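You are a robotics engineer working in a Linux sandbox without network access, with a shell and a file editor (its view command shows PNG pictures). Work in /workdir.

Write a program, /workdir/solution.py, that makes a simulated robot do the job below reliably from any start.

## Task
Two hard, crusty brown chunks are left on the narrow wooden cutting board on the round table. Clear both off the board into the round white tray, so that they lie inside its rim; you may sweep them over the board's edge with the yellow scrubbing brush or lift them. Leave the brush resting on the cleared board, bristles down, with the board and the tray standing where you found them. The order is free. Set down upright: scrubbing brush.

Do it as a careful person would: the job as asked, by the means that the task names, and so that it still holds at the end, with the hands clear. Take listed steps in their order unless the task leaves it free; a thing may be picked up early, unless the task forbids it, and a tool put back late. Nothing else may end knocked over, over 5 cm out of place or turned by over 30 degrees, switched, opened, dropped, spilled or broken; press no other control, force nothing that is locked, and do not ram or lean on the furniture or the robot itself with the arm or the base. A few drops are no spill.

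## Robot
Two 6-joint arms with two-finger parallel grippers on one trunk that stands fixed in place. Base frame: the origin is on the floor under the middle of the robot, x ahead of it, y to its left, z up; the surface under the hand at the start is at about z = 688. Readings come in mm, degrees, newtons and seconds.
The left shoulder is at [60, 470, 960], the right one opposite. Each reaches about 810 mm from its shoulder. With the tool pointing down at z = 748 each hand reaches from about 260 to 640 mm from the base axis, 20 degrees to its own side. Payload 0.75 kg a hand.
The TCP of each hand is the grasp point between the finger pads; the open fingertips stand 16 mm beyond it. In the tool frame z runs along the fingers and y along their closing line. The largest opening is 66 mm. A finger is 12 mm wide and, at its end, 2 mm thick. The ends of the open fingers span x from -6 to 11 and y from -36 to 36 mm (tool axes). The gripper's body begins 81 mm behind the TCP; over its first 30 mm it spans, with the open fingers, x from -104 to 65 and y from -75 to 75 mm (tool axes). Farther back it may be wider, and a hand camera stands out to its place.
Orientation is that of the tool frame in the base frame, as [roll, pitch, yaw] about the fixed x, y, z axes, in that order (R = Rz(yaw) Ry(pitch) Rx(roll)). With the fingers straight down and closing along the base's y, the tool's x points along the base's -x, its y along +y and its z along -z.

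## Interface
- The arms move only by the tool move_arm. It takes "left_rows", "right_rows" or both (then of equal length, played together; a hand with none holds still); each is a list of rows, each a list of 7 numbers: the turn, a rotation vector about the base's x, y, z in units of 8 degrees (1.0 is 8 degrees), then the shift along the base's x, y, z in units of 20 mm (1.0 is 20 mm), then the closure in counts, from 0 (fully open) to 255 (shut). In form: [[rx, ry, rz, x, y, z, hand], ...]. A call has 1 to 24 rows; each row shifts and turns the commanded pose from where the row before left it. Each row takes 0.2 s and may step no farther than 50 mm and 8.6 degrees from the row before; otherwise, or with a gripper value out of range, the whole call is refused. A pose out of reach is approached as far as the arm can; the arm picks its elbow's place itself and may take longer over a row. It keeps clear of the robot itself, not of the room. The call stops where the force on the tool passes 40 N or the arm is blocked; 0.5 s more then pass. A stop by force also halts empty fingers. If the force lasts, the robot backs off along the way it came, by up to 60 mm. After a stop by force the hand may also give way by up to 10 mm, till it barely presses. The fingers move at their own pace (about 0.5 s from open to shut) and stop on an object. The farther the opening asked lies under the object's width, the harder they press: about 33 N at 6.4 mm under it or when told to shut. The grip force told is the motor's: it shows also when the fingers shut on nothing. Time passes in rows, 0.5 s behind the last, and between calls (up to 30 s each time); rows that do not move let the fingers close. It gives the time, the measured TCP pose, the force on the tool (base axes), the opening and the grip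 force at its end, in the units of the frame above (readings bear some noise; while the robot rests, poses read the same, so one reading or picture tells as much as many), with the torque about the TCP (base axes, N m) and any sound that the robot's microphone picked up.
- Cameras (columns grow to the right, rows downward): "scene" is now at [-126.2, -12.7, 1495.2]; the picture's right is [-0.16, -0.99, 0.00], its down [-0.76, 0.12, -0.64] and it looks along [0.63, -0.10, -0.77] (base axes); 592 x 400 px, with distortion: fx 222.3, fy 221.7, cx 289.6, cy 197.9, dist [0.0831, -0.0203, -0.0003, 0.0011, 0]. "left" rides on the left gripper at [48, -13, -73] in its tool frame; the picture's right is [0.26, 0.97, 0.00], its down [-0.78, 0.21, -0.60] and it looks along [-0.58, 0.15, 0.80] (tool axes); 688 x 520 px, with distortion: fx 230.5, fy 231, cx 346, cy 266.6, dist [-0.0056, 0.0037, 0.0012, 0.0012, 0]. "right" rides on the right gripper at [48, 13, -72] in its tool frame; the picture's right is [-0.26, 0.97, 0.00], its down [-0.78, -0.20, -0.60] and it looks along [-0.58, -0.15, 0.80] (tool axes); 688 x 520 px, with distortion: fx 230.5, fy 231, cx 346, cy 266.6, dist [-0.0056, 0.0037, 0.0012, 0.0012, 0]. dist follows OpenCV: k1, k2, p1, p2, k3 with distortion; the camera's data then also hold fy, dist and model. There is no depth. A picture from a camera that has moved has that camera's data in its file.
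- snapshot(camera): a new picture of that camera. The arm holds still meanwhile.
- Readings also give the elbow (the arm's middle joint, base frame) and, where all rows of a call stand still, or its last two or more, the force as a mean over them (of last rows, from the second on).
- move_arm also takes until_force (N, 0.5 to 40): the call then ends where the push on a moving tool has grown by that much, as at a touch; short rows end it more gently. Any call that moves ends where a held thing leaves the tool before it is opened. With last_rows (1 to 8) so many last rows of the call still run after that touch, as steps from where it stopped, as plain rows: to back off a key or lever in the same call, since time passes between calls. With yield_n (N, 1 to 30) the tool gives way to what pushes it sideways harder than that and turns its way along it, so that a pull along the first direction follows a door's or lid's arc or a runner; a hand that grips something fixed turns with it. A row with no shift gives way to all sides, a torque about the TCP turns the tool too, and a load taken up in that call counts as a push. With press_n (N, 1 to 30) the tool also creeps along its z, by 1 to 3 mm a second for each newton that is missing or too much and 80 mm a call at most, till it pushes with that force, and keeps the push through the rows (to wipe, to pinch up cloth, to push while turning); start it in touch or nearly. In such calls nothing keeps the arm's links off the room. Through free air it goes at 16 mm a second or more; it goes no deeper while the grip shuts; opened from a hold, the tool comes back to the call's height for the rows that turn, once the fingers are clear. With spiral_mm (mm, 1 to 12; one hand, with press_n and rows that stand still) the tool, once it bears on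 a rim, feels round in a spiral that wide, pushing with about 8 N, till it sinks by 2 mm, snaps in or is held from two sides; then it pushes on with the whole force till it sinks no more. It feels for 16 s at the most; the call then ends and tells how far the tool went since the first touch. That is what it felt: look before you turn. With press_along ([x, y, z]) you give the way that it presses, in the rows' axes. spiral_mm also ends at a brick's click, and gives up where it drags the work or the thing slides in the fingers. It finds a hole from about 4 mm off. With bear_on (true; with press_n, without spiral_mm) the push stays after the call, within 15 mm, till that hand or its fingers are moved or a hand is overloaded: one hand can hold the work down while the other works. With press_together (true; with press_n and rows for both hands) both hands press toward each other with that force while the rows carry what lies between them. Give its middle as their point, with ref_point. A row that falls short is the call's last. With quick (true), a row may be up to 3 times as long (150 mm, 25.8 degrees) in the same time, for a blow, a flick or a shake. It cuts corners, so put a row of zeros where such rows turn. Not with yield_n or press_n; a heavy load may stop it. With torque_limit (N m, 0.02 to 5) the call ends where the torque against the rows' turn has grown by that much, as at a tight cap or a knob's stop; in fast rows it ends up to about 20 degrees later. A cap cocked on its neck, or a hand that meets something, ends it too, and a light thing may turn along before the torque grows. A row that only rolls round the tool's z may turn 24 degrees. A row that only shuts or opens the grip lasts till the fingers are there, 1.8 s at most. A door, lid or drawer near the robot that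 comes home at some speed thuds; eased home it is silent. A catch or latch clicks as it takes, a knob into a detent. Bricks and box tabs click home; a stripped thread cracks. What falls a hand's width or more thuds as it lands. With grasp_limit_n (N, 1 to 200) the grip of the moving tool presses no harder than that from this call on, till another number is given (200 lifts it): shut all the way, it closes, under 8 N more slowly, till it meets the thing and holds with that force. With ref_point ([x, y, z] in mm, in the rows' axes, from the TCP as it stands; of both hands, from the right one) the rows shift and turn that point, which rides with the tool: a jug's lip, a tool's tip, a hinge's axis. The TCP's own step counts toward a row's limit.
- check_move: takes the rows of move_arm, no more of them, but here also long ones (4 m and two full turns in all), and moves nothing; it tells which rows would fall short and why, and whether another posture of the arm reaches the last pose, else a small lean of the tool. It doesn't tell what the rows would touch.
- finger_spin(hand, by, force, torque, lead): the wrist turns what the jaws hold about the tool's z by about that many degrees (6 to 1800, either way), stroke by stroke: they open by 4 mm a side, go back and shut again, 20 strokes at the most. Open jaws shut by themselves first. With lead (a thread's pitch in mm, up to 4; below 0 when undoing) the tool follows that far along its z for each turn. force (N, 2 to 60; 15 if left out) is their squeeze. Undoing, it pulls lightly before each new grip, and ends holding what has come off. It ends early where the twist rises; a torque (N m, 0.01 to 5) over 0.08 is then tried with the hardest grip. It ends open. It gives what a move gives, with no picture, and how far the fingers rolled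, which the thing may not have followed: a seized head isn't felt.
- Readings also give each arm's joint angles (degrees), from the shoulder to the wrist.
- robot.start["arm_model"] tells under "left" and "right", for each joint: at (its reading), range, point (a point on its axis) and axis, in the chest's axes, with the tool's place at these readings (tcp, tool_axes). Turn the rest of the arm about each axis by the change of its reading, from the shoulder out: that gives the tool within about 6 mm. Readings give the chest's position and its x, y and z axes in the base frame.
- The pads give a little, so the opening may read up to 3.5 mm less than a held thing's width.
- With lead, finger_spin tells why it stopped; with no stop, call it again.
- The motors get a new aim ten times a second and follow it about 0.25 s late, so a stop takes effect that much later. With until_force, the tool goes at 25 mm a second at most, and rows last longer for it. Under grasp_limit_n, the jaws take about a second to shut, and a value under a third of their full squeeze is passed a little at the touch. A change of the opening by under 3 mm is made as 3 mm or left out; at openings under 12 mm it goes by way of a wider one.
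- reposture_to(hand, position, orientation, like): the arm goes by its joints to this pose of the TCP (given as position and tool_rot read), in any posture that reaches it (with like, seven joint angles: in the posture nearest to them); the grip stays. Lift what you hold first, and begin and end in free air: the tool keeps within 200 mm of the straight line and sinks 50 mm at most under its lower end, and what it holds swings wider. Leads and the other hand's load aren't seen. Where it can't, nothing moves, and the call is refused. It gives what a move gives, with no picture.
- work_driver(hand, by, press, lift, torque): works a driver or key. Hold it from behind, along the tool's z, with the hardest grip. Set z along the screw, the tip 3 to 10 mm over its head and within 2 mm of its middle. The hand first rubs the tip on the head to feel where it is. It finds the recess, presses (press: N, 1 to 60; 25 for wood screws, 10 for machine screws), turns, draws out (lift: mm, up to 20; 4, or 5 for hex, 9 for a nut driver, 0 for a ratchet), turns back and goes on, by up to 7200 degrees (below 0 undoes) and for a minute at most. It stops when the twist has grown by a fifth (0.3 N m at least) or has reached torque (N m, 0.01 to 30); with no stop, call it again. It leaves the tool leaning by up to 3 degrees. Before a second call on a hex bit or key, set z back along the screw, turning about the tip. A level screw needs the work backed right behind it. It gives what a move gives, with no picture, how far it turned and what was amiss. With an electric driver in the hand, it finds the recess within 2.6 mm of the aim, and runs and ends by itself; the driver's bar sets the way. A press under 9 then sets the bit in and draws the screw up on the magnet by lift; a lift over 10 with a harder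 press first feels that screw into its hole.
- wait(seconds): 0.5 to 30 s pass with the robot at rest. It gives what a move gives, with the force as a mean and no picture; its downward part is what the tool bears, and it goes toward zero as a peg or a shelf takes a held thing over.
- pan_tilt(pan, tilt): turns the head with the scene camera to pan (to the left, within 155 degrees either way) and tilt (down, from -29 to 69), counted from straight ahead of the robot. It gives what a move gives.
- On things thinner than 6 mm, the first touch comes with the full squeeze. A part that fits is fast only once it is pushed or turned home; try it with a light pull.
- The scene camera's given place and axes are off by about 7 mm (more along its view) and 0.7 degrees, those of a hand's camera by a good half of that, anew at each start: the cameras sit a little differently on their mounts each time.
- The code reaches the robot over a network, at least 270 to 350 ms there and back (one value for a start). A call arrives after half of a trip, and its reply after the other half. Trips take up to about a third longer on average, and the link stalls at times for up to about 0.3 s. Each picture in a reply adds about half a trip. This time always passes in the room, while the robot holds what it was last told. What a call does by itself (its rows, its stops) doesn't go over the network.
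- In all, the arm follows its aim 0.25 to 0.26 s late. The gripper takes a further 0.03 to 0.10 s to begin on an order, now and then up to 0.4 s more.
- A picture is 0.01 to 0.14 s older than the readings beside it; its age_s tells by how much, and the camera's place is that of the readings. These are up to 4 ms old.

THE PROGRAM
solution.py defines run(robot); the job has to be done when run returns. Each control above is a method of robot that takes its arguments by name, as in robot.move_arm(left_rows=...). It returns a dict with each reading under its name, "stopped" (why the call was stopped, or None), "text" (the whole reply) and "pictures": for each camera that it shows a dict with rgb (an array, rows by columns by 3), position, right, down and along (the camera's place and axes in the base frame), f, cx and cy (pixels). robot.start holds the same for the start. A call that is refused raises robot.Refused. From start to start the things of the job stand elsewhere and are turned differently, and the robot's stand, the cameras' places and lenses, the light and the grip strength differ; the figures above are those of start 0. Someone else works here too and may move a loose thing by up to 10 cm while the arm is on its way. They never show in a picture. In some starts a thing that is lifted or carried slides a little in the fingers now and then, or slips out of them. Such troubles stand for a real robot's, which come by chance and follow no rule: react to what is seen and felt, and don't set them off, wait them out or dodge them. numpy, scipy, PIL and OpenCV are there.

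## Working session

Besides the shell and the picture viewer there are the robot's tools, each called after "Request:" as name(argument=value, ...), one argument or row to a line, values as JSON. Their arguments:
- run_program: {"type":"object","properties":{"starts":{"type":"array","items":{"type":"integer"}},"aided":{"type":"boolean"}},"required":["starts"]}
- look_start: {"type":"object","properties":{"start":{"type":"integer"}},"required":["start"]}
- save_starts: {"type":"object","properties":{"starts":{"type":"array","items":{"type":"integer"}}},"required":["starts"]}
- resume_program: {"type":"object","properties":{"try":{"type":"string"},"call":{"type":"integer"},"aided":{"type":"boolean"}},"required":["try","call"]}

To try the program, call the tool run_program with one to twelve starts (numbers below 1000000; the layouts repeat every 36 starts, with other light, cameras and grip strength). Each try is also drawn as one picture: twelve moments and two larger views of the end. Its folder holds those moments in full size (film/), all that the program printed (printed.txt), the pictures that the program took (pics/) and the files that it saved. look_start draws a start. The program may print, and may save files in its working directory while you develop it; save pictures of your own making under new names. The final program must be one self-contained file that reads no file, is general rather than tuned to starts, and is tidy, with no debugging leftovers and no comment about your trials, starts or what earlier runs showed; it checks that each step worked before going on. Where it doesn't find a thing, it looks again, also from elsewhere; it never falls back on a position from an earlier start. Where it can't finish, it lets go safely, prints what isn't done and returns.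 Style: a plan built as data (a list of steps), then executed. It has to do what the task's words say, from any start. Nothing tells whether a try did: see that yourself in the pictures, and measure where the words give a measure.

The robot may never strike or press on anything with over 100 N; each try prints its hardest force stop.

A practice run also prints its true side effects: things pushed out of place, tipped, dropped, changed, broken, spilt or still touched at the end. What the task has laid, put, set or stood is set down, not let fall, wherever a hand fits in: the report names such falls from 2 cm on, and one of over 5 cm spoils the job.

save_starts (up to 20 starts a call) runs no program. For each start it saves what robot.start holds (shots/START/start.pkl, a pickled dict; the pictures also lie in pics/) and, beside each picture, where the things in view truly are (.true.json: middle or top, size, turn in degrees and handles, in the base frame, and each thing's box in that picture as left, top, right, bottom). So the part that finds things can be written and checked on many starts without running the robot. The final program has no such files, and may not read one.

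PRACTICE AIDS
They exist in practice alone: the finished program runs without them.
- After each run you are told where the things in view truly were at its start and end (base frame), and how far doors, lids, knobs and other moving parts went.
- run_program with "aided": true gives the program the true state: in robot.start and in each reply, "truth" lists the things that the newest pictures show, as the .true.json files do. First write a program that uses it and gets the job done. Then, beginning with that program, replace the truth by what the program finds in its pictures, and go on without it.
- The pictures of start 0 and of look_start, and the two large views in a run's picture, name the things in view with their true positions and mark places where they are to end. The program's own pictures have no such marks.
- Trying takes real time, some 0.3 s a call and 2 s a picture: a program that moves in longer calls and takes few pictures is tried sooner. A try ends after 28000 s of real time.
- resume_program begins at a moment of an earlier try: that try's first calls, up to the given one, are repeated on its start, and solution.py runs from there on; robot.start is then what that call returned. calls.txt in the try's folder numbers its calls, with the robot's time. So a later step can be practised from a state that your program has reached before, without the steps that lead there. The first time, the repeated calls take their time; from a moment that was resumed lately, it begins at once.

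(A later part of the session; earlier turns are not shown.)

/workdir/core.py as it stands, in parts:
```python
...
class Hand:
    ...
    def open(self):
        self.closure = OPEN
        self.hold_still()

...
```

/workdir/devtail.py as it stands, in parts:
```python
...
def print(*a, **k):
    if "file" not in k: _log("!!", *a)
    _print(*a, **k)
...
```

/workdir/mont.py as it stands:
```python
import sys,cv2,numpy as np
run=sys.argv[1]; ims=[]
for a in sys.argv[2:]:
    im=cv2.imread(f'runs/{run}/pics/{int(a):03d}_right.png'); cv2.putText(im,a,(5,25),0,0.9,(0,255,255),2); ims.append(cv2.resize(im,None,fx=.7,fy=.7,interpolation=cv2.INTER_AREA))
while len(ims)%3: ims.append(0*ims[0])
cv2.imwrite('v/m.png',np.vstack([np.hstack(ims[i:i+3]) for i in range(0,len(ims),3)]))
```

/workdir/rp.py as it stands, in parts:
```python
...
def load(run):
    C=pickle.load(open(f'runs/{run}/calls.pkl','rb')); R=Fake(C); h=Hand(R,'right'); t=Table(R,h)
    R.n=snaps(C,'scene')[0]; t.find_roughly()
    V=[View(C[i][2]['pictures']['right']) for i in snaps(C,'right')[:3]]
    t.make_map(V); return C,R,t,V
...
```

Request:
run_program(
  starts=[88,124,160],
)

```text
start 88: the program ran to its end; ended at 298 s after 194 calls; force stops 0; side effects: none; picture: runs/030_start88/film.png
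truly, at the start (base frame, mm): panela block middle [340.0, -141.0, 730.0], turned -135.0 degrees; coffee tray top [425.0, 48.0, 705.0], turned -135.0 degrees; panela block middle [255.0, -56.0, 730.0], turned -135.0 degrees; scrubbing brush middle [513.0, -153.0, 741.0], turned -139.0 degrees; fruit board middle [297.0, -99.0, 706.0], turned -45.0 degrees; fabric flower bouquet middle [585.0, 112.0, 941.0], turned -134.0 degrees; round tray middle [425.0, 48.0, 726.0], turned -135.0 degrees
truly, at the end (base frame, mm): panela block middle [434.0, -5.0, 723.0], turned -124.0 degrees; coffee tray top [425.0, 49.0, 705.0], turned -135.0 degrees; panela block middle [369.0, 40.0, 723.0], turned -123.0 degrees; scrubbing brush middle [297.0, -100.0, 754.0], turned 135.0 degrees; fruit board middle [297.0, -99.0, 706.0], turned -45.0 degrees; round tray middle [425.0, 49.0, 726.0], turned -135.0 degrees; fabric flower bouquet middle [585.0, 112.0, 941.0], turned -134.0 degrees; glass vase middle [642.0, 132.0, 800.0], turned -135.0 degrees; wicker basket middle [785.0, -445.0, 931.0], turned -135.0 degrees
Trouble in carry: the right arm was stopped (stopped in row 6 (right hand): the held thing left the tool; the commanded pose is now the measured one)
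Trouble in approach: the brush is no longer where it was
Done: both chunks lie in the tray and the brush stands on the board.

start 124: the simulator could not run this start; take another

start 160: the program ran to its end; ended at 222 s after 151 calls; force stops 0; side effects: none; picture: runs/030_start160/film.png
truly, at the start (base frame, mm): panela block middle [340.0, -141.0, 730.0], turned -135.0 degrees; coffee tray top [425.0, 48.0, 705.0], turned -135.0 degrees; panela block middle [255.0, -56.0, 730.0], turned -135.0 degrees; scrubbing brush middle [513.0, -153.0, 741.0], turned -139.0 degrees; fruit board middle [297.0, -99.0, 706.0], turned -45.0 degrees; fabric flower bouquet middle [585.0, 112.0, 941.0], turned -134.0 degrees; round tray middle [425.0, 48.0, 726.0], turned -135.0 degrees; glass vase middle [642.0, 132.0, 800.0], turned -135.0 degrees; wicker basket middle [785.0, -445.0, 931.0], turned -135.0 degrees; serving platter middle [852.0, -421.0, 868.0], turned -135.0 degrees
truly, at the end (base frame, mm): panela block middle [436.0, -5.0, 723.0], turned -124.0 degrees; coffee tray top [425.0, 48.0, 705.0], turned -135.0 degrees; panela block middle [370.0, 40.0, 723.0], turned -124.0 degrees; scrubbing brush middle [303.0, -103.0, 754.0], turned 135.0 degrees; fruit board middle [297.0, -99.0, 706.0], turned -45.0 degrees; round tray middle [425.0, 48.0, 726.0], turned -135.0 degrees; fabric flower bouquet middle [585.0, 112.0, 941.0], turned -134.0 degrees; glass vase middle [642.0, 132.0, 800.0], turned -135.0 degrees; wicker basket middle [785.0, -445.0, 931.0], turned -135.0 degrees
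Done: both chunks lie in the tray and the brush stands on the board.
```

Request:
run_program(
  starts=[720,721,722,723,724,725,729,740,741,742,743,744],
)

```text
start 720: the program ran to its end; ended at 215 s after 138 calls; force stops 0; side effects: none; picture: runs/031_start720/film.png
truly, at the start (base frame, mm): panela block middle [375.0, -106.0, 730.0], turned -135.0 degrees; coffee tray top [460.0, 84.0, 705.0], turned -135.0 degrees; panela block middle [290.0, -21.0, 730.0], turned -135.0 degrees; scrubbing brush middle [552.0, -138.0, 741.0], turned 27.0 degrees; fruit board middle [332.0, -64.0, 706.0], turned -45.0 degrees; fabric flower bouquet middle [621.0, 147.0, 941.0], turned -134.0 degrees; round tray middle [460.0, 84.0, 726.0], turned -135.0 degrees
truly, at the end (base frame, mm): panela block middle [472.0, 27.0, 723.0], turned -125.0 degrees; coffee tray top [461.0, 83.0, 705.0], turned -135.0 degrees; panela block middle [407.0, 75.0, 723.0], turned -125.0 degrees; scrubbing brush middle [336.0, -65.0, 754.0], turned -45.0 degrees; fruit board middle [333.0, -63.0, 706.0], turned -45.0 degrees; round tray middle [461.0, 83.0, 726.0], turned -135.0 degrees; fabric flower bouquet middle [621.0, 147.0, 941.0], turned -134.0 degrees; wicker basket middle [820.0, -410.0, 931.0], turned -135.0 degrees; glass vase middle [677.0, 168.0, 800.0], turned -135.0 degrees
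Done: both chunks lie in the tray and the brush stands on the board.

start 721: the program ran to its end; ended at 212 s after 134 calls; force stops 0; side effects: none; picture: runs/031_start721/film.png
truly, at the start (base frame, mm): panela block middle [375.0, -106.0, 730.0], turned -135.0 degrees; coffee tray top [460.0, 84.0, 705.0], turned -135.0 degrees; panela block middle [290.0, -21.0, 730.0], turned -135.0 degrees; scrubbing brush middle [553.0, -116.0, 741.0], turned 41.0 degrees; fruit board middle [332.0, -64.0, 706.0], turned -45.0 degrees; round tray middle [460.0, 84.0, 726.0], turned -135.0 degrees; fabric flower bouquet middle [621.0, 147.0, 941.0], turned -134.0 degrees; glass vase middle [677.0, 167.0, 800.0], turned -135.0 degrees
truly, at the end (base frame, mm): panela block middle [470.0, 31.0, 723.0], turned -124.0 degrees; coffee tray top [460.0, 84.0, 705.0], turned -135.0 degrees; panela block middle [405.0, 77.0, 723.0], turned -125.0 degrees; scrubbing brush middle [338.0, -66.0, 754.0], turned -44.0 degrees; fruit board middle [332.0, -63.0, 706.0], turned -45.0 degrees; round tray middle [460.0, 84.0, 726.0], turned -135.0 degrees; fabric flower bouquet middle [621.0, 147.0, 941.0], turned -134.0 degrees; wicker basket middle [820.0, -410.0, 931.0], turned -135.0 degrees; glass vase middle [677.0, 167.0, 800.0], turned -135.0 degrees
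Done: both chunks lie in the tray and the brush stands on the board.

start 722: the program ran to its end; ended at 225 s after 137 calls; force stops 0; side effects: none; picture: runs/031_start722/film.png
truly, at the start (base frame, mm): panela block middle [375.0, -106.0, 730.0], turned -135.0 degrees; coffee tray top [460.0, 84.0, 705.0], turned -135.0 degrees; panela block middle [290.0, -21.0, 730.0], turned -135.0 degrees; scrubbing brush middle [571.0, -125.0, 742.0], turned -54.0 degrees; fruit board middle [332.0, -64.0, 706.0], turned -45.0 degrees; fabric flower bouquet middle [621.0, 147.0, 941.0], turned -134.0 degrees; round tray middle [460.0, 84.0, 726.0], turned -135.0 degrees; glass vase middle [677.0, 168.0, 800.0], turned -135.0 degrees
truly, at the end (base frame, mm): panela block middle [475.0, 38.0, 723.0], turned -125.0 degrees; coffee tray top [460.0, 84.0, 705.0], turned -135.0 degrees; panela block middle [405.0, 75.0, 723.0], turned -125.0 degrees; scrubbing brush middle [326.0, -66.0, 754.0], turned -44.0 degrees; fruit board middle [332.0, -63.0, 706.0], turned -45.0 degrees; round tray middle [460.0, 84.0, 726.0], turned -135.0 degrees; fabric flower bouquet middle [621.0, 147.0, 941.0], turned -134.0 degrees; wicker basket middle [820.0, -410.0, 931.0], turned -135.0 degrees; glass vase middle [677.0, 168.0, 800.0], turned -135.0 degrees
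Done: both chunks lie in the tray and the brush stands on the board.

start 723: the program ran to its end; ended at 215 s after 136 calls; force stops 0; side effects: none; picture: runs/031_start723/film.png
truly, at the start (base frame, mm): panela block middle [410.0, -141.0, 730.0], turned -135.0 degrees; coffee tray top [495.0, 48.0, 705.0], turned -135.0 degrees; panela block middle [325.0, -56.0, 730.0], turned -135.0 degrees; scrubbing brush middle [592.0, -163.0, 741.0], turned -122.0 degrees; fruit board middle [368.0, -99.0, 706.0], turned -45.0 degrees; fabric flower bouquet middle [656.0, 112.0, 941.0], turned -134.0 degrees; round tray middle [495.0, 48.0, 726.0], turned -135.0 degrees; wicker basket middle [856.0, -445.0, 931.0], turned -135.0 degrees; glass vase middle [713.0, 132.0, 800.0], turned -135.0 degrees
truly, at the end (base frame, mm): panela block middle [501.0, -8.0, 723.0], turned -131.0 degrees; coffee tray top [495.0, 48.0, 705.0], turned -135.0 degrees; panela block middle [451.0, 56.0, 723.0], turned -131.0 degrees; scrubbing brush middle [354.0, -89.0, 754.0], turned 138.0 degrees; fruit board middle [368.0, -99.0, 706.0], turned -45.0 degrees; round tray middle [495.0, 48.0, 726.0], turned -135.0 degrees; fabric flower bouquet middle [656.0, 112.0, 941.0], turned -134.0 degrees; wicker basket middle [856.0, -445.0, 931.0], turned -135.0 degrees; glass vase middle [713.0, 132.0, 800.0], turned -135.0 degrees
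Done: both chunks lie in the tray and the brush stands on the board.

start 724: the program ran to its end; ended at 264 s after 161 calls; force stops 0; side effects: none; picture: runs/031_start724/film.png
truly, at the start (base frame, mm): panela block middle [446.0, -177.0, 730.0], turned -135.0 degrees; coffee tray top [531.0, 13.0, 705.0], turned -135.0 degrees; panela block middle [361.0, -92.0, 730.0], turned -135.0 degrees; scrubbing brush middle [620.0, -192.0, 741.0], turned 42.0 degrees; fruit board middle [403.0, -134.0, 706.0], turned -45.0 degrees; round tray middle [531.0, 13.0, 726.0], turned -135.0 degrees; fabric flower bouquet middle [692.0, 77.0, 941.0], turned -134.0 degrees
truly, at the end (base frame, mm): panela block middle [532.0, -42.0, 723.0], turned -132.0 degrees; coffee tray top [531.0, 13.0, 705.0], turned -135.0 degrees; panela block middle [474.0, 15.0, 723.0], turned -133.0 degrees; scrubbing brush middle [410.0, -136.0, 754.0], turned -43.0 degrees; fruit board middle [403.0, -134.0, 706.0], turned -45.0 degrees; round tray middle [531.0, 13.0, 726.0], turned -135.0 degrees; fabric flower bouquet middle [692.0, 77.0, 941.0], turned -134.0 degrees; glass vase middle [748.0, 97.0, 800.0], turned -135.0 degrees; wicker basket middle [891.0, -481.0, 931.0], turned -135.0 degrees
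Trouble in carry: the right arm was stopped (stopped in row 6 (right hand): the held thing left the tool; the commanded pose is now the measured one)
Done: both chunks lie in the tray and the brush stands on the board.

start 725: the program ran to its end; ended at 258 s after 160 calls; force stops 0; side effects: none; picture: runs/031_start725/film.png
truly, at the start (base frame, mm): panela block middle [410.0, -141.0, 730.0], turned -135.0 degrees; coffee tray top [495.0, 48.0, 705.0], turned -135.0 degrees; panela block middle [325.0, -56.0, 730.0], turned -135.0 degrees; scrubbing brush middle [586.0, -153.0, 741.0], turned 39.0 degrees; fruit board middle [368.0, -99.0, 706.0], turned -45.0 degrees; round tray middle [495.0, 48.0, 726.0], turned -135.0 degrees; fabric flower bouquet middle [656.0, 112.0, 941.0], turned -134.0 degrees; glass vase middle [713.0, 132.0, 800.0], turned -135.0 degrees
truly, at the end (base frame, mm): panela block middle [502.0, -8.0, 723.0], turned -130.0 degrees; coffee tray top [495.0, 49.0, 705.0], turned -135.0 degrees; panela block middle [440.0, 45.0, 723.0], turned -130.0 degrees; scrubbing brush middle [374.0, -103.0, 754.0], turned -44.0 degrees; fruit board middle [368.0, -99.0, 706.0], turned -45.0 degrees; round tray middle [495.0, 49.0, 726.0], turned -135.0 degrees; fabric flower bouquet middle [656.0, 112.0, 941.0], turned -134.0 degrees; wicker basket middle [856.0, -445.0, 931.0], turned -135.0 degrees; glass vase middle [713.0, 132.0, 800.0], turned -135.0 degrees
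Trouble in carry: the right arm was stopped (stopped in row 6 (right hand): the held thing left the tool; the commanded pose is now the measured one)
Done: both chunks lie in the tray and the brush stands on the board.

start 729: the simulator could not run this start; take another

start 740: the program ran to its end; ended at 224 s after 137 calls; force stops 0; side effects: none; picture: runs/031_start740/film.png
truly, at the start (base frame, mm): panela block middle [375.0, -106.0, 730.0], turned -135.0 degrees; coffee tray top [460.0, 84.0, 705.0], turned -135.0 degrees; panela block middle [290.0, -21.0, 730.0], turned -135.0 degrees; scrubbing brush middle [582.0, -97.0, 741.0], turned -135.0 degrees; fruit board middle [332.0, -64.0, 706.0], turned -45.0 degrees; fabric flower bouquet middle [621.0, 147.0, 941.0], turned -134.0 degrees; round tray middle [460.0, 84.0, 726.0], turned -135.0 degrees; glass vase middle [677.0, 167.0, 800.0], turned -135.0 degrees
truly, at the end (base frame, mm): panela block middle [470.0, 29.0, 723.0], turned -126.0 degrees; coffee tray top [460.0, 84.0, 705.0], turned -135.0 degrees; panela block middle [404.0, 76.0, 723.0], turned -126.0 degrees; scrubbing brush middle [335.0, -62.0, 754.0], turned 137.0 degrees; fruit board middle [332.0, -63.0, 706.0], turned -45.0 degrees; fabric flower bouquet middle [621.0, 147.0, 941.0], turned -134.0 degrees; round tray middle [460.0, 84.0, 726.0], turned -135.0 degrees; wicker basket middle [820.0, -410.0, 931.0], turned -135.0 degrees; glass vase middle [677.0, 167.0, 800.0], turned -135.0 degrees
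Done: both chunks lie in the tray and the brush stands on the board.

start 741: the program ran to its end; ended at 293 s after 176 calls; force stops 0; side effects: none; picture: runs/031_start741/film.png
truly, at the start (base frame, mm): panela block middle [446.0, -177.0, 730.0], turned -135.0 degrees; coffee tray top [531.0, 13.0, 705.0], turned -135.0 degrees; panela block middle [361.0, -92.0, 730.0], turned -135.0 degrees; scrubbing brush middle [653.0, -167.0, 741.0], turned -135.0 degrees; fruit board middle [403.0, -134.0, 706.0], turned -45.0 degrees; round tray middle [531.0, 13.0, 726.0], turned -135.0 degrees; fabric flower bouquet middle [692.0, 77.0, 941.0], turned -134.0 degrees
truly, at the end (base frame, mm): panela block middle [530.0, -40.0, 723.0], turned -134.0 degrees; coffee tray top [531.0, 13.0, 705.0], turned -135.0 degrees; panela block middle [474.0, 12.0, 723.0], turned -136.0 degrees; scrubbing brush middle [399.0, -130.0, 754.0], turned -46.0 degrees; fruit board middle [403.0, -134.0, 706.0], turned -45.0 degrees; round tray middle [531.0, 13.0, 726.0], turned -135.0 degrees; fabric flower bouquet middle [692.0, 77.0, 941.0], turned -134.0 degrees; glass vase middle [748.0, 97.0, 800.0], turned -135.0 degrees; wicker basket middle [891.0, -481.0, 931.0], turned -135.0 degrees
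Trouble in carry: the right arm was stopped (stopped in row 6 (right hand): the held thing left the tool; the commanded pose is now the measured one)
Trouble in approach: the brush is no longer where it was
Done: both chunks lie in the tray and the brush stands on the board.

start 742: the program ran to its end; ended at 311 s after 204 calls; force stops 0; side effects: none; picture: runs/031_start742/film.png
truly, at the start (base frame, mm): panela block middle [340.0, -141.0, 730.0], turned -135.0 degrees; coffee tray top [425.0, 48.0, 705.0], turned -135.0 degrees; panela block middle [255.0, -56.0, 730.0], turned -135.0 degrees; scrubbing brush middle [547.0, -132.0, 741.0], turned -135.0 degrees; fruit board middle [297.0, -99.0, 706.0], turned -45.0 degrees; fabric flower bouquet middle [585.0, 112.0, 941.0], turned -134.0 degrees; round tray middle [425.0, 48.0, 726.0], turned -135.0 degrees; glass vase middle [642.0, 132.0, 800.0], turned -135.0 degrees; wicker basket middle [785.0, -445.0, 931.0], turned -135.0 degrees
truly, at the end (base frame, mm): panela block middle [455.0, 19.0, 740.0], turned 141.0 degrees; coffee tray top [425.0, 49.0, 705.0], turned -135.0 degrees; panela block middle [371.0, 40.0, 723.0], turned -126.0 degrees; scrubbing brush middle [293.0, -101.0, 754.0], turned 136.0 degrees; fruit board middle [297.0, -99.0, 706.0], turned -45.0 degrees; round tray middle [425.0, 49.0, 726.0], turned -135.0 degrees; fabric flower bouquet middle [585.0, 112.0, 941.0], turned -134.0 degrees; glass vase middle [642.0, 132.0, 800.0], turned -135.0 degrees; wicker basket middle [785.0, -445.0, 931.0], turned -135.0 degrees
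Trouble in carry: the right arm was stopped (stopped in row 6 (right hand): the held thing left the tool; the commanded pose is now the measured one)
Trouble in carry: the right arm was stopped (stopped in row 6 (right hand): the held thing left the tool; the commanded pose is now the measured one)
Done: both chunks lie in the tray and the brush stands on the board.

start 743: the program ran to its end; ended at 221 s after 137 calls; force stops 0; side effects: none; picture: runs/031_start743/film.png
truly, at the start (base frame, mm): panela block middle [410.0, -141.0, 730.0], turned -135.0 degrees; coffee tray top [495.0, 48.0, 705.0], turned -135.0 degrees; panela block middle [325.0, -56.0, 730.0], turned -135.0 degrees; scrubbing brush middle [618.0, -132.0, 741.0], turned -135.0 degrees; fruit board middle [368.0, -99.0, 706.0], turned -45.0 degrees; fabric flower bouquet middle [656.0, 112.0, 941.0], turned -134.0 degrees; round tray middle [495.0, 48.0, 726.0], turned -135.0 degrees; glass vase middle [713.0, 132.0, 800.0], turned -135.0 degrees
truly, at the end (base frame, mm): panela block middle [502.0, -9.0, 723.0], turned -131.0 degrees; coffee tray top [495.0, 48.0, 705.0], turned -135.0 degrees; panela block middle [441.0, 44.0, 723.0], turned -132.0 degrees; scrubbing brush middle [369.0, -99.0, 754.0], turned 135.0 degrees; fruit board middle [368.0, -99.0, 706.0], turned -45.0 degrees; round tray middle [495.0, 48.0, 726.0], turned -135.0 degrees; fabric flower bouquet middle [656.0, 112.0, 941.0], turned -134.0 degrees; wicker basket middle [856.0, -445.0, 931.0], turned -135.0 degrees; glass vase middle [713.0, 132.0, 800.0], turned -135.0 degrees
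Done: both chunks lie in the tray and the brush stands on the board.

start 744: the program ran to its end; ended at 246 s after 152 calls; force stops 0; side effects: none; picture: runs/031_start744/film.png
truly, at the start (base frame, mm): panela block middle [375.0, -106.0, 730.0], turned -135.0 degrees; coffee tray top [460.0, 84.0, 705.0], turned -135.0 degrees; panela block middle [290.0, -21.0, 730.0], turned -135.0 degrees; scrubbing brush middle [582.0, -97.0, 741.0], turned -135.0 degrees; fruit board middle [332.0, -64.0, 706.0], turned -45.0 degrees; fabric flower bouquet middle [621.0, 147.0, 941.0], turned -134.0 degrees; round tray middle [460.0, 84.0, 726.0], turned -135.0 degrees; glass vase middle [677.0, 167.0, 800.0], turned -135.0 degrees
truly, at the end (base frame, mm): panela block middle [471.0, 31.0, 723.0], turned -125.0 degrees; coffee tray top [460.0, 83.0, 705.0], turned -135.0 degrees; panela block middle [404.0, 79.0, 723.0], turned -126.0 degrees; scrubbing brush middle [331.0, -70.0, 754.0], turned 135.0 degrees; fruit board middle [332.0, -63.0, 706.0], turned -45.0 degrees; fabric flower bouquet middle [621.0, 147.0, 941.0], turned -134.0 degrees; round tray middle [460.0, 83.0, 726.0], turned -135.0 degrees; wicker basket middle [820.0, -410.0, 931.0], turned -135.0 degrees; glass vase middle [677.0, 167.0, 800.0], turned -135.0 degrees
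Trouble in approach: the brush is no longer where it was
Done: both chunks lie in the tray and the brush stands on the board.
```

View /workdir/runs/031_start742/film.png

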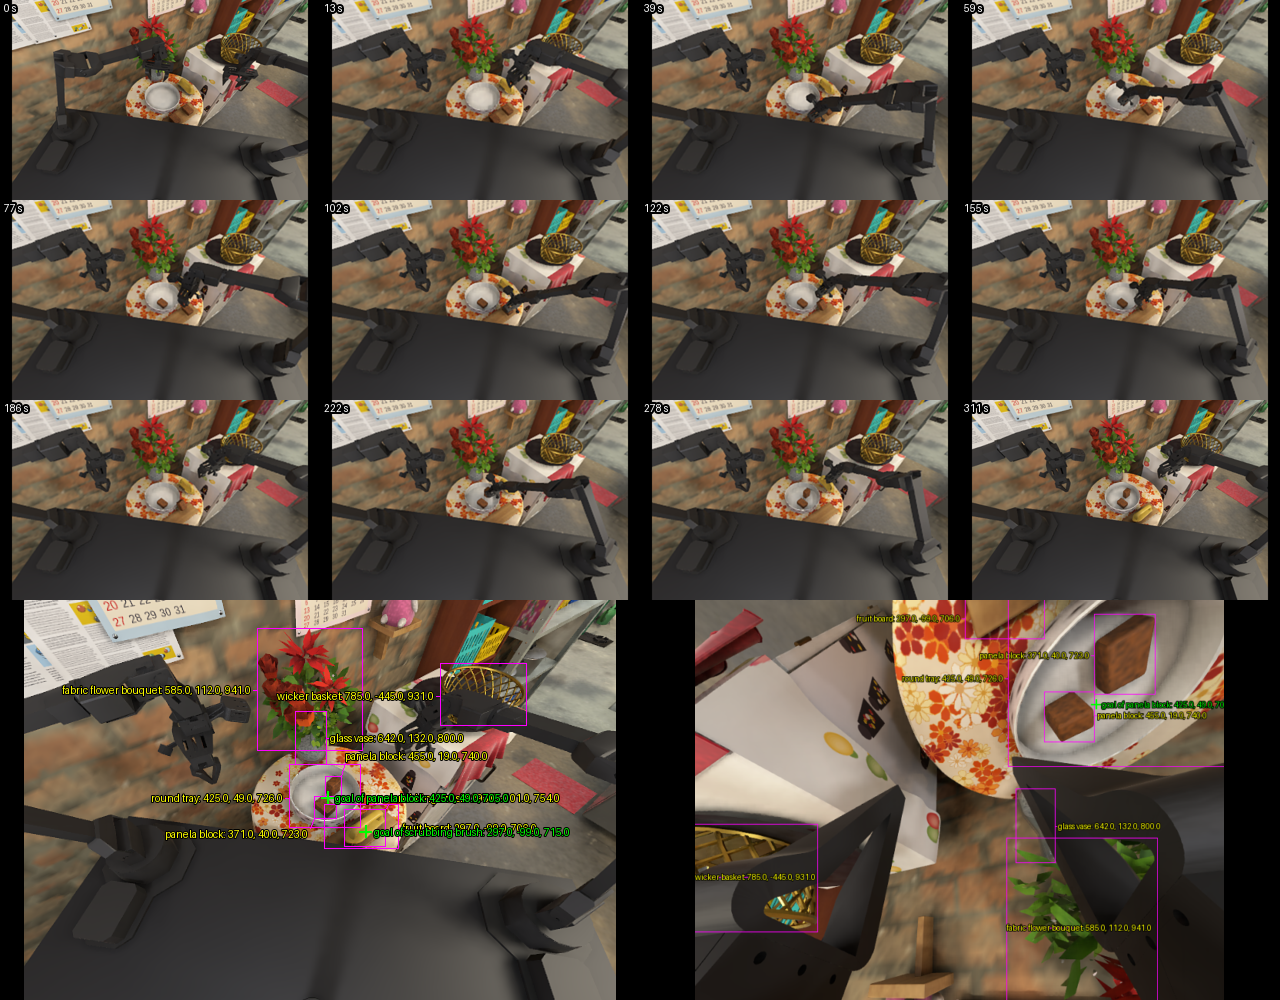

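```bash
cd /workdir && ls runs/031_start742/pics | grep right.png | sed 's/_right.png//' | tr '\n' ' '; echo; awk '{printf "%s:%s:%s  ", $1, $2, substr($4,1,4)}' runs/031_start742/calls.txt
```

```text
000 008 011 013 029 033 035 045 052 071 073 076 081 083 086 098 109 112 114 119 121 124 134 143 146 148 153 155 157 167 175 190 192 194 199 201 203 213 224 234 236 239 
1:1.3:move  2:2.7:move  3:5.5:move  4:7.7:move  5:8.0:snap  6:11.2:move  7:11.5:snap  8:13.4:move  9:13.7:snap  10:15.9:move  11:16.2:snap  12:21.9:chec  13:22.2:chec  14:22.5:chec  15:22.8:chec  16:23.1:chec  17:23.4:chec  18:23.7:chec  19:24.0:chec  20:24.3:chec  21:24.6:chec  22:24.9:chec  23:27.6:move  24:29.0:move  25:29.2:snap  26:31.9:move  27:33.1:move  28:33.4:snap  29:35.5:move  30:35.8:snap  31:37.7:move  32:38.9:move  33:40.1:move  34:41.3:move  35:42.5:move  36:43.7:move  37:45.1:move  38:45.4:snap  39:48.5:move  40:49.9:move  41:51.9:move  42:53.9:move  43:55.9:move  44:56.2:snap  45:59.0:move  46:60.1:move  47:61.4:move  48:62.7:move  49:63.9:move  50:65.1:move  51:66.3:move  52:67.5:move  53:68.7:move  54:69.9:move  55:71.5:move  56:73.3:move  57:75.0:move  58:77.2:move  59:77.5:snap  60:80.3:move  61:80.6:snap  62:83.6:move  63:83.9:snap  64:86.8:chec  65:89.0:move  66:90.3:move  67:90.7:snap  68:93.6:move  69:93.9:snap  70:96.1:move  71:96.4:snap  72:98.4:move  73:99.6:move  74:100.8:move  75:102.0:move  76:103.2:move  77:104.4:move  78:105.6:move  79:106.8:move  80:108.0:move  81:108.3:snap  82:111.6:move  83:113.0:move  84:115.0:move  85:118.2:move  86:119.8:move  87:121.6:move  88:123.0:move  89:125.2:move  90:125.5:snap  91:128.2:move  92:128.5:snap  93:131.5:move  94:131.8:snap  95:137.9:chec  96:139.9:move  97:141.1:move  98:141.4:snap  99:144.4:move  100:144.7:snap  101:146.9:move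  102:147.2:snap  103:149.2:move  104:150.4:move  105:151.7:move  106:153.0:move  107:154.2:move  108:155.4:move  109:156.6:move  110:157.8:move  111:158.1:snap  112:161.4:move  113:162.8:move  114:165.4:move  115:167.0:move  116:168.4:move  117:169.8:move  118:172.0:move  119:172.3:snap  120:175.2:move  121:175.5:snap  122:178.8:move  123:179.1:snap  124:185.6:chec  125:187.6:move  126:188.8:move  127:189.1:snap  128:192.1:move  129:192.3:snap  130:194.7:move  131:194.9:snap  132:197.0:move  133:198.2:move  134:199.4:move  135:200.7:move  136:201.9:move  137:203.2:move  138:204.4:move  139:205.6:move  140:205.9:snap  141:209.6:move  142:211.0:move  143:213.0:move  144:215.4:move  145:217.8:move  146:219.1:move  147:219.3:snap  148:222.1:move  149:223.3:move  150:224.5:move  151:225.8:move  152:227.0:move  153:228.2:move  154:229.4:move  155:230.6:move  156:232.2:move  157:234.0:move  158:235.7:move  159:238.1:move  160:238.4:snap  161:241.2:move  162:241.5:snap  163:244.6:move  164:244.9:snap  165:249.7:chec  166:251.5:move  167:252.8:move  168:253.1:snap  169:255.9:move  170:256.2:snap  171:258.4:move  172:258.6:snap  173:260.6:move  174:261.9:move  175:263.1:move  176:264.3:move  177:265.6:move  178:266.8:move  179:268.0:move  180:269.2:move  181:269.5:snap  182:274.6:move  183:276.0:move  184:277.7:move  185:278.9:move  186:280.9:move  187:282.9:move  188:284.9:move  189:286.9:move  190:288.9:move  191:289.2:snap  192:291.1:move  193:292.3:move  194:293.5:move  195:294.7:move  196:296.3:move  197:298.1:move  198:299.7:move  199:303.9:move  200:304.2:snap  201:307.0:move  202:307.3:snap  203:310.3:move  204:310.6:snap  
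```

```bash
cd /workdir && python3 mont.py 031_start742 98 114 121 134 148 155 167 175 194
```

```text
(no output)
```

View /workdir/v/m.png

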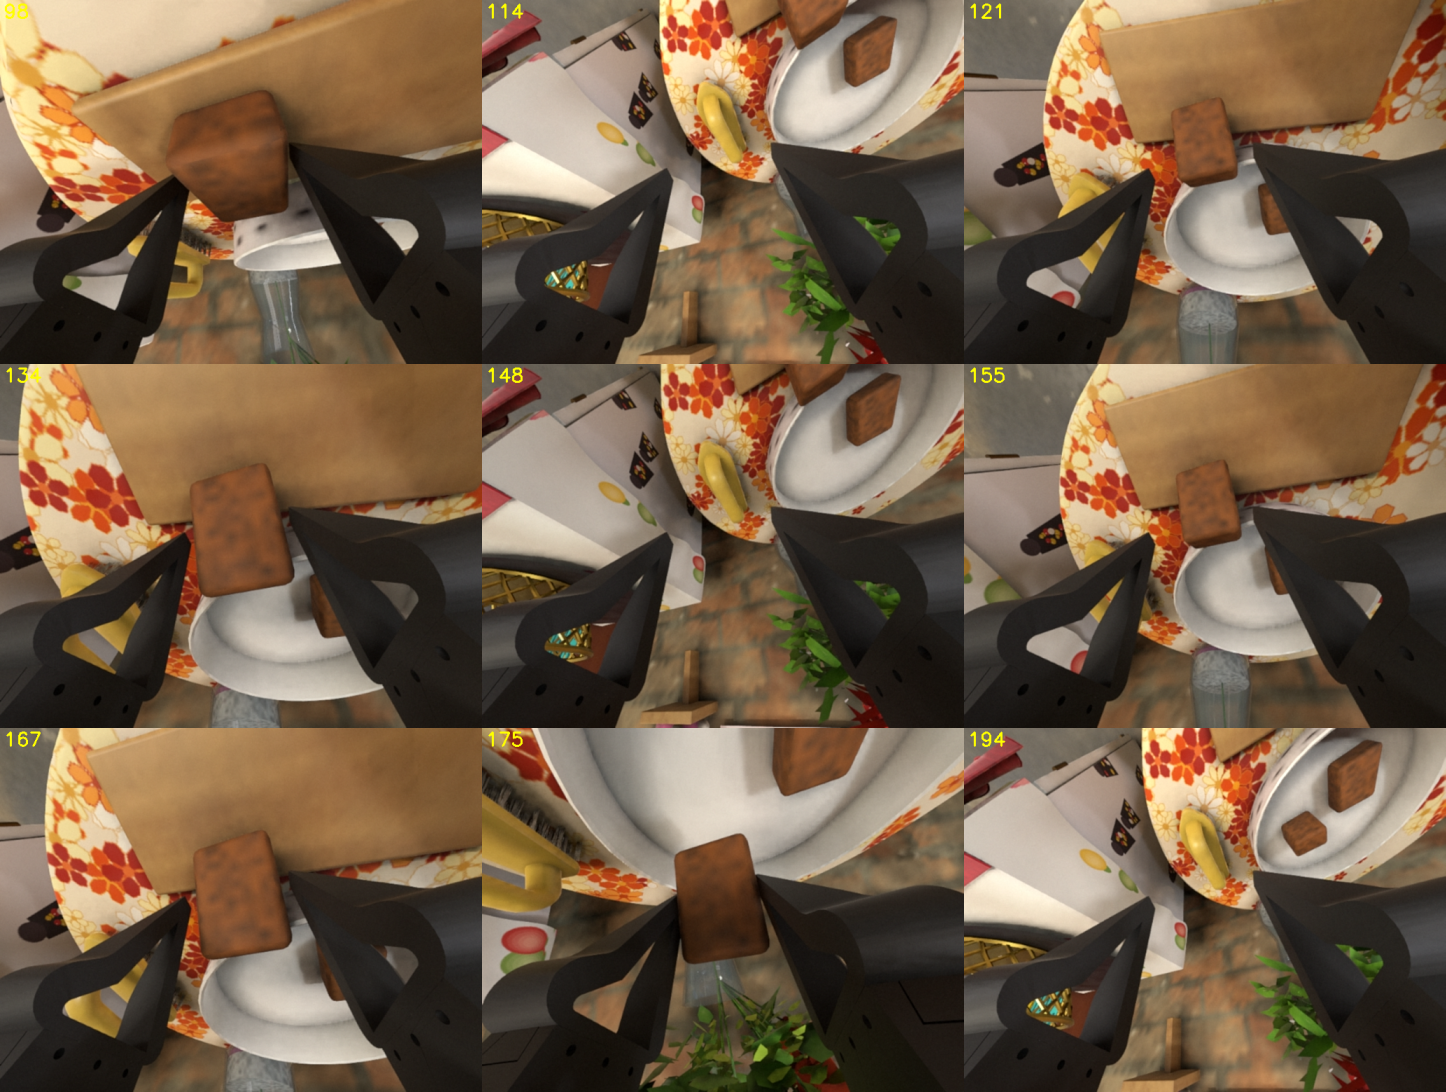

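```bash
cd /workdir && cat > meas.py <<'E'
import numpy as np
# start: tray0, tray1, board0, board1, chunks (x,y,z,yaw), brush (x,y,z,yaw)
T={
720:((460,84),(461,83),(332,-64),(333,-63),[(472,27,723,-125),(407,75,723,-125)],(336,-65,754,-45)),
721:((460,84),(460,84),(332,-64),(332,-63),[(470,31,723,-124),(405,77,723,-125)],(338,-66,754,-44)),
722:((460,84),(460,84),(332,-64),(332,-63),[(475,38,723,-125),(405,75,723,-125)],(326,-66,754,-44)),
723:((495,48),(495,48),(368,-99),(368,-99),[(501,-8,723,-131),(451,56,723,-131)],(354,-89,754,138)),
724:((531,13),(531,13),(403,-134),(403,-134),[(532,-42,723,-132),(474,15,723,-133)],(410,-136,754,-43)),
725:((495,48),(495,49),(368,-99),(368,-99),[(502,-8,723,-130),(440,45,723,-130)],(374,-103,754,-44)),
740:((460,84),(460,84),(332,-64),(332,-63),[(470,29,723,-126),(404,76,723,-126)],(335,-62,754,137)),
741:((531,13),(531,13),(403,-134),(403,-134),[(530,-40,723,-134),(474,12,723,-136)],(399,-130,754,-46)),
742:((425,48),(425,49),(297,-99),(297,-99),[(455,19,740,141),(371,40,723,-126)],(293,-101,754,136)),
743:((495,48),(495,48),(368,-99),(368,-99),[(502,-9,723,-131),(441,44,723,-132)],(369,-99,754,135)),
744:((460,84),(460,83),(332,-64),(332,-63),[(471,31,723,-125),(404,79,723,-126)],(331,-70,754,135))}
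R=lambda a:np.array([[np.cos(np.radians(a)),-np.sin(np.radians(a))],[np.sin(np.radians(a)),np.cos(np.radians(a))]])
S=np.array([[1,1],[1,-1],[-1,1],[-1,-1]])
for s,(t0,t1,b0,b1,cs,br) in T.items():
    rim=130-max(np.hypot(*np.subtract(c[:2],t1))+np.hypot(35,25) for c in cs)
    loc=((S*[81.5,31.5])@R(br[3]).T+np.subtract(br[:2],b1))@R(-45)
    print(s,f"chunks inside rim by >= {rim:.0f} mm; brush inside board edge by {np.min([130,50]-abs(loc)):.0f} mm; tray moved {np.hypot(*np.subtract(t1,t0)):.1f}, board {np.hypot(*np.subtract(b1,b0)):.1f}")
E
python3 meas.py; for s in 724 725 741; do echo $s; ls runs/031_start$s/pics | grep right.png | sed 's/_right.png//' | tr '\n' ' '; echo; done; md5sum solution.py core.py runs/031_start744/solution.py
python3 - <<'E'
import cv2,numpy as np,glob,json
rows=[]
for s in (724,725,741):
    fs=sorted(glob.glob(f'runs/031_start{s}/pics/*_right.png'))
    low=[f for f in fs if json.load(open(f[:-4]+'.json'))['position'][2]<0 or True]
    z=[json.load(open(f[:-4]+'.json'))['position'][2] for f in fs]
    # the lowest view of each descent
    pick=[f for i,f in enumerate(fs) if 0<i<len(fs)-1 and z[i]<z[i-1] and z[i]<z[i+1] and z[i]<900]
    ims=[]
    for f in pick[:5]:
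        im=cv2.imread(f); cv2.putText(im,f"{s}/{f[-13:-10]}",(5,40),0,1.4,(0,255,255),3); ims.append(cv2.resize(im,None,fx=.42,fy=.42,interpolation=cv2.INTER_AREA))
    while len(ims)<5: ims.append(0*ims[0])
    rows.append(np.hstack(ims)); print(s,len(pick))
cv2.imwrite('v/m.png',np.vstack(rows))
E
```

```text
720 chunks inside rim by >= 30 mm; brush inside board edge by 18 mm; tray moved 1.4, board 1.4
721 chunks inside rim by >= 32 mm; brush inside board edge by 15 mm; tray moved 0.0, board 1.0
722 chunks inside rim by >= 31 mm; brush inside board edge by 11 mm; tray moved 0.0, board 1.0
723 chunks inside rim by >= 31 mm; brush inside board edge by 11 mm; tray moved 0.0, board 0.0
724 chunks inside rim by >= 30 mm; brush inside board edge by 12 mm; tray moved 0.0, board 0.0
725 chunks inside rim by >= 30 mm; brush inside board edge by 16 mm; tray moved 1.0, board 0.0
740 chunks inside rim by >= 30 mm; brush inside board edge by 13 mm; tray moved 0.0, board 1.0
741 chunks inside rim by >= 30 mm; brush inside board edge by 17 mm; tray moved 0.0, board 0.0
742 chunks inside rim by >= 32 mm; brush inside board edge by 13 mm; tray moved 1.0, board 0.0
743 chunks inside rim by >= 30 mm; brush inside board edge by 18 mm; tray moved 0.0, board 0.0
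744 chunks inside rim by >= 31 mm; brush inside board edge by 13 mm; tray moved 1.0, board 1.0
724
000 008 011 013 018 022 026 036 044 061 064 066 071 074 076 087 097 100 102 107 110 112 122 129 144 146 149 153 156 158 166 178 189 191 193 
725
000 008 011 013 018 021 023 034 042 060 062 065 070 074 076 086 096 098 101 106 108 110 121 128 142 144 146 151 153 155 165 176 187 189 191 
741
000 008 011 013 018 021 023 037 045 062 064 067 072 075 077 088 098 101 103 108 112 114 124 132 145 147 149 154 157 163 165 168 173 176 179 183 197 207 209 211 
6ba532d3e80fecd6cea9e46b9bb4ce67  solution.py
6ba532d3e80fecd6cea9e46b9bb4ce67  core.py
6ba532d3e80fecd6cea9e46b9bb4ce67  runs/031_start744/solution.py
724 4
725 4
741 5
```

View /workdir/v/m.png

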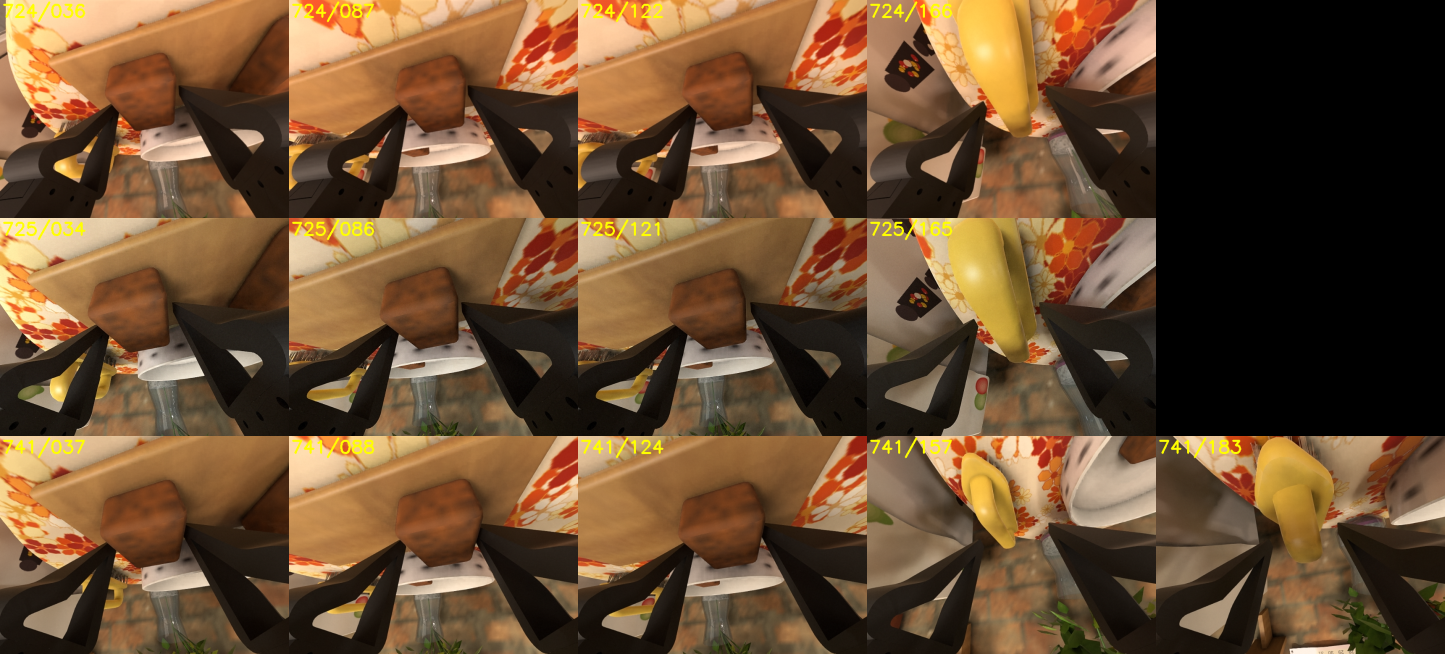

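```bash
cd /workdir && python3 - <<'E'
import cv2,numpy as np,glob,json
fs=sorted(glob.glob('runs/030_start88/pics/*_right.png'))
z=[json.load(open(f[:-4]+'.json'))['position'][2] for f in fs]
pick=[f for i,f in enumerate(fs) if 0<i<len(fs)-1 and z[i]<z[i-1] and z[i]<z[i+1] and z[i]<920]
ims=[]
for f in pick:
    im=cv2.imread(f); cv2.putText(im,f[-13:-10],(5,40),0,1.4,(0,255,255),3); ims.append(cv2.resize(im,None,fx=.4,fy=.4,interpolation=cv2.INTER_AREA))
cv2.imwrite('v/m.png',np.hstack(ims))
E
for d in runs/024_* runs/030_* runs/031_*; do [ -f $d/printed.txt ] && echo "${d#runs/} slips=$(grep -c 'left the tool' $d/printed.txt) brush_moved=$(grep -c 'brush is no longer' $d/printed.txt) done=$(grep -c '^Done' $d/printed.txt)"; done | awk '{print} {split($2,a,"="); s+=a[2]; t+=a[2]>0; split($3,b,"="); m+=b[2]; split($4,c,"="); n+=c[2]} END {print "slips",s,"in",t,"tries; brush moved",m,"; done",n}' | grep -v "slips=0 brush_moved=0 done=1"; cmp core.py solution.py && echo final file in place
```

```text
024_start366 slips=0 brush_moved=1 done=1
024_start371 slips=3 brush_moved=0 done=1
024_start373 slips=0 brush_moved=1 done=1
024_start375 slips=0 brush_moved=1 done=1
030_start88 slips=1 brush_moved=1 done=1
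031_start724 slips=1 brush_moved=0 done=1
031_start725 slips=1 brush_moved=0 done=1
031_start741 slips=1 brush_moved=1 done=1
031_start742 slips=2 brush_moved=0 done=1
031_start744 slips=0 brush_moved=1 done=1
slips 9 in 6 tries; brush moved 6 ; done 25
final file in place
```

View /workdir/v/m.png

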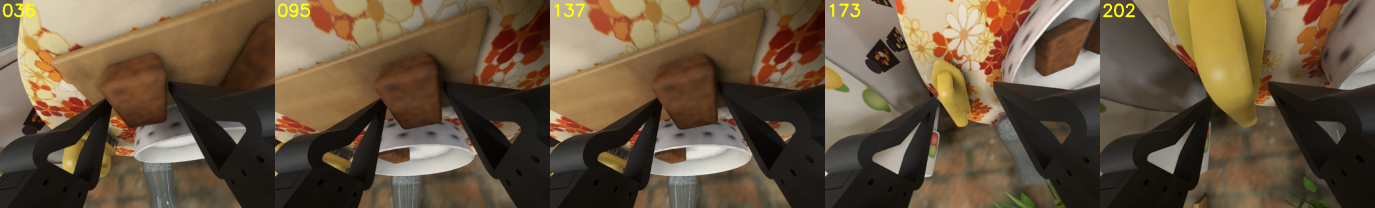

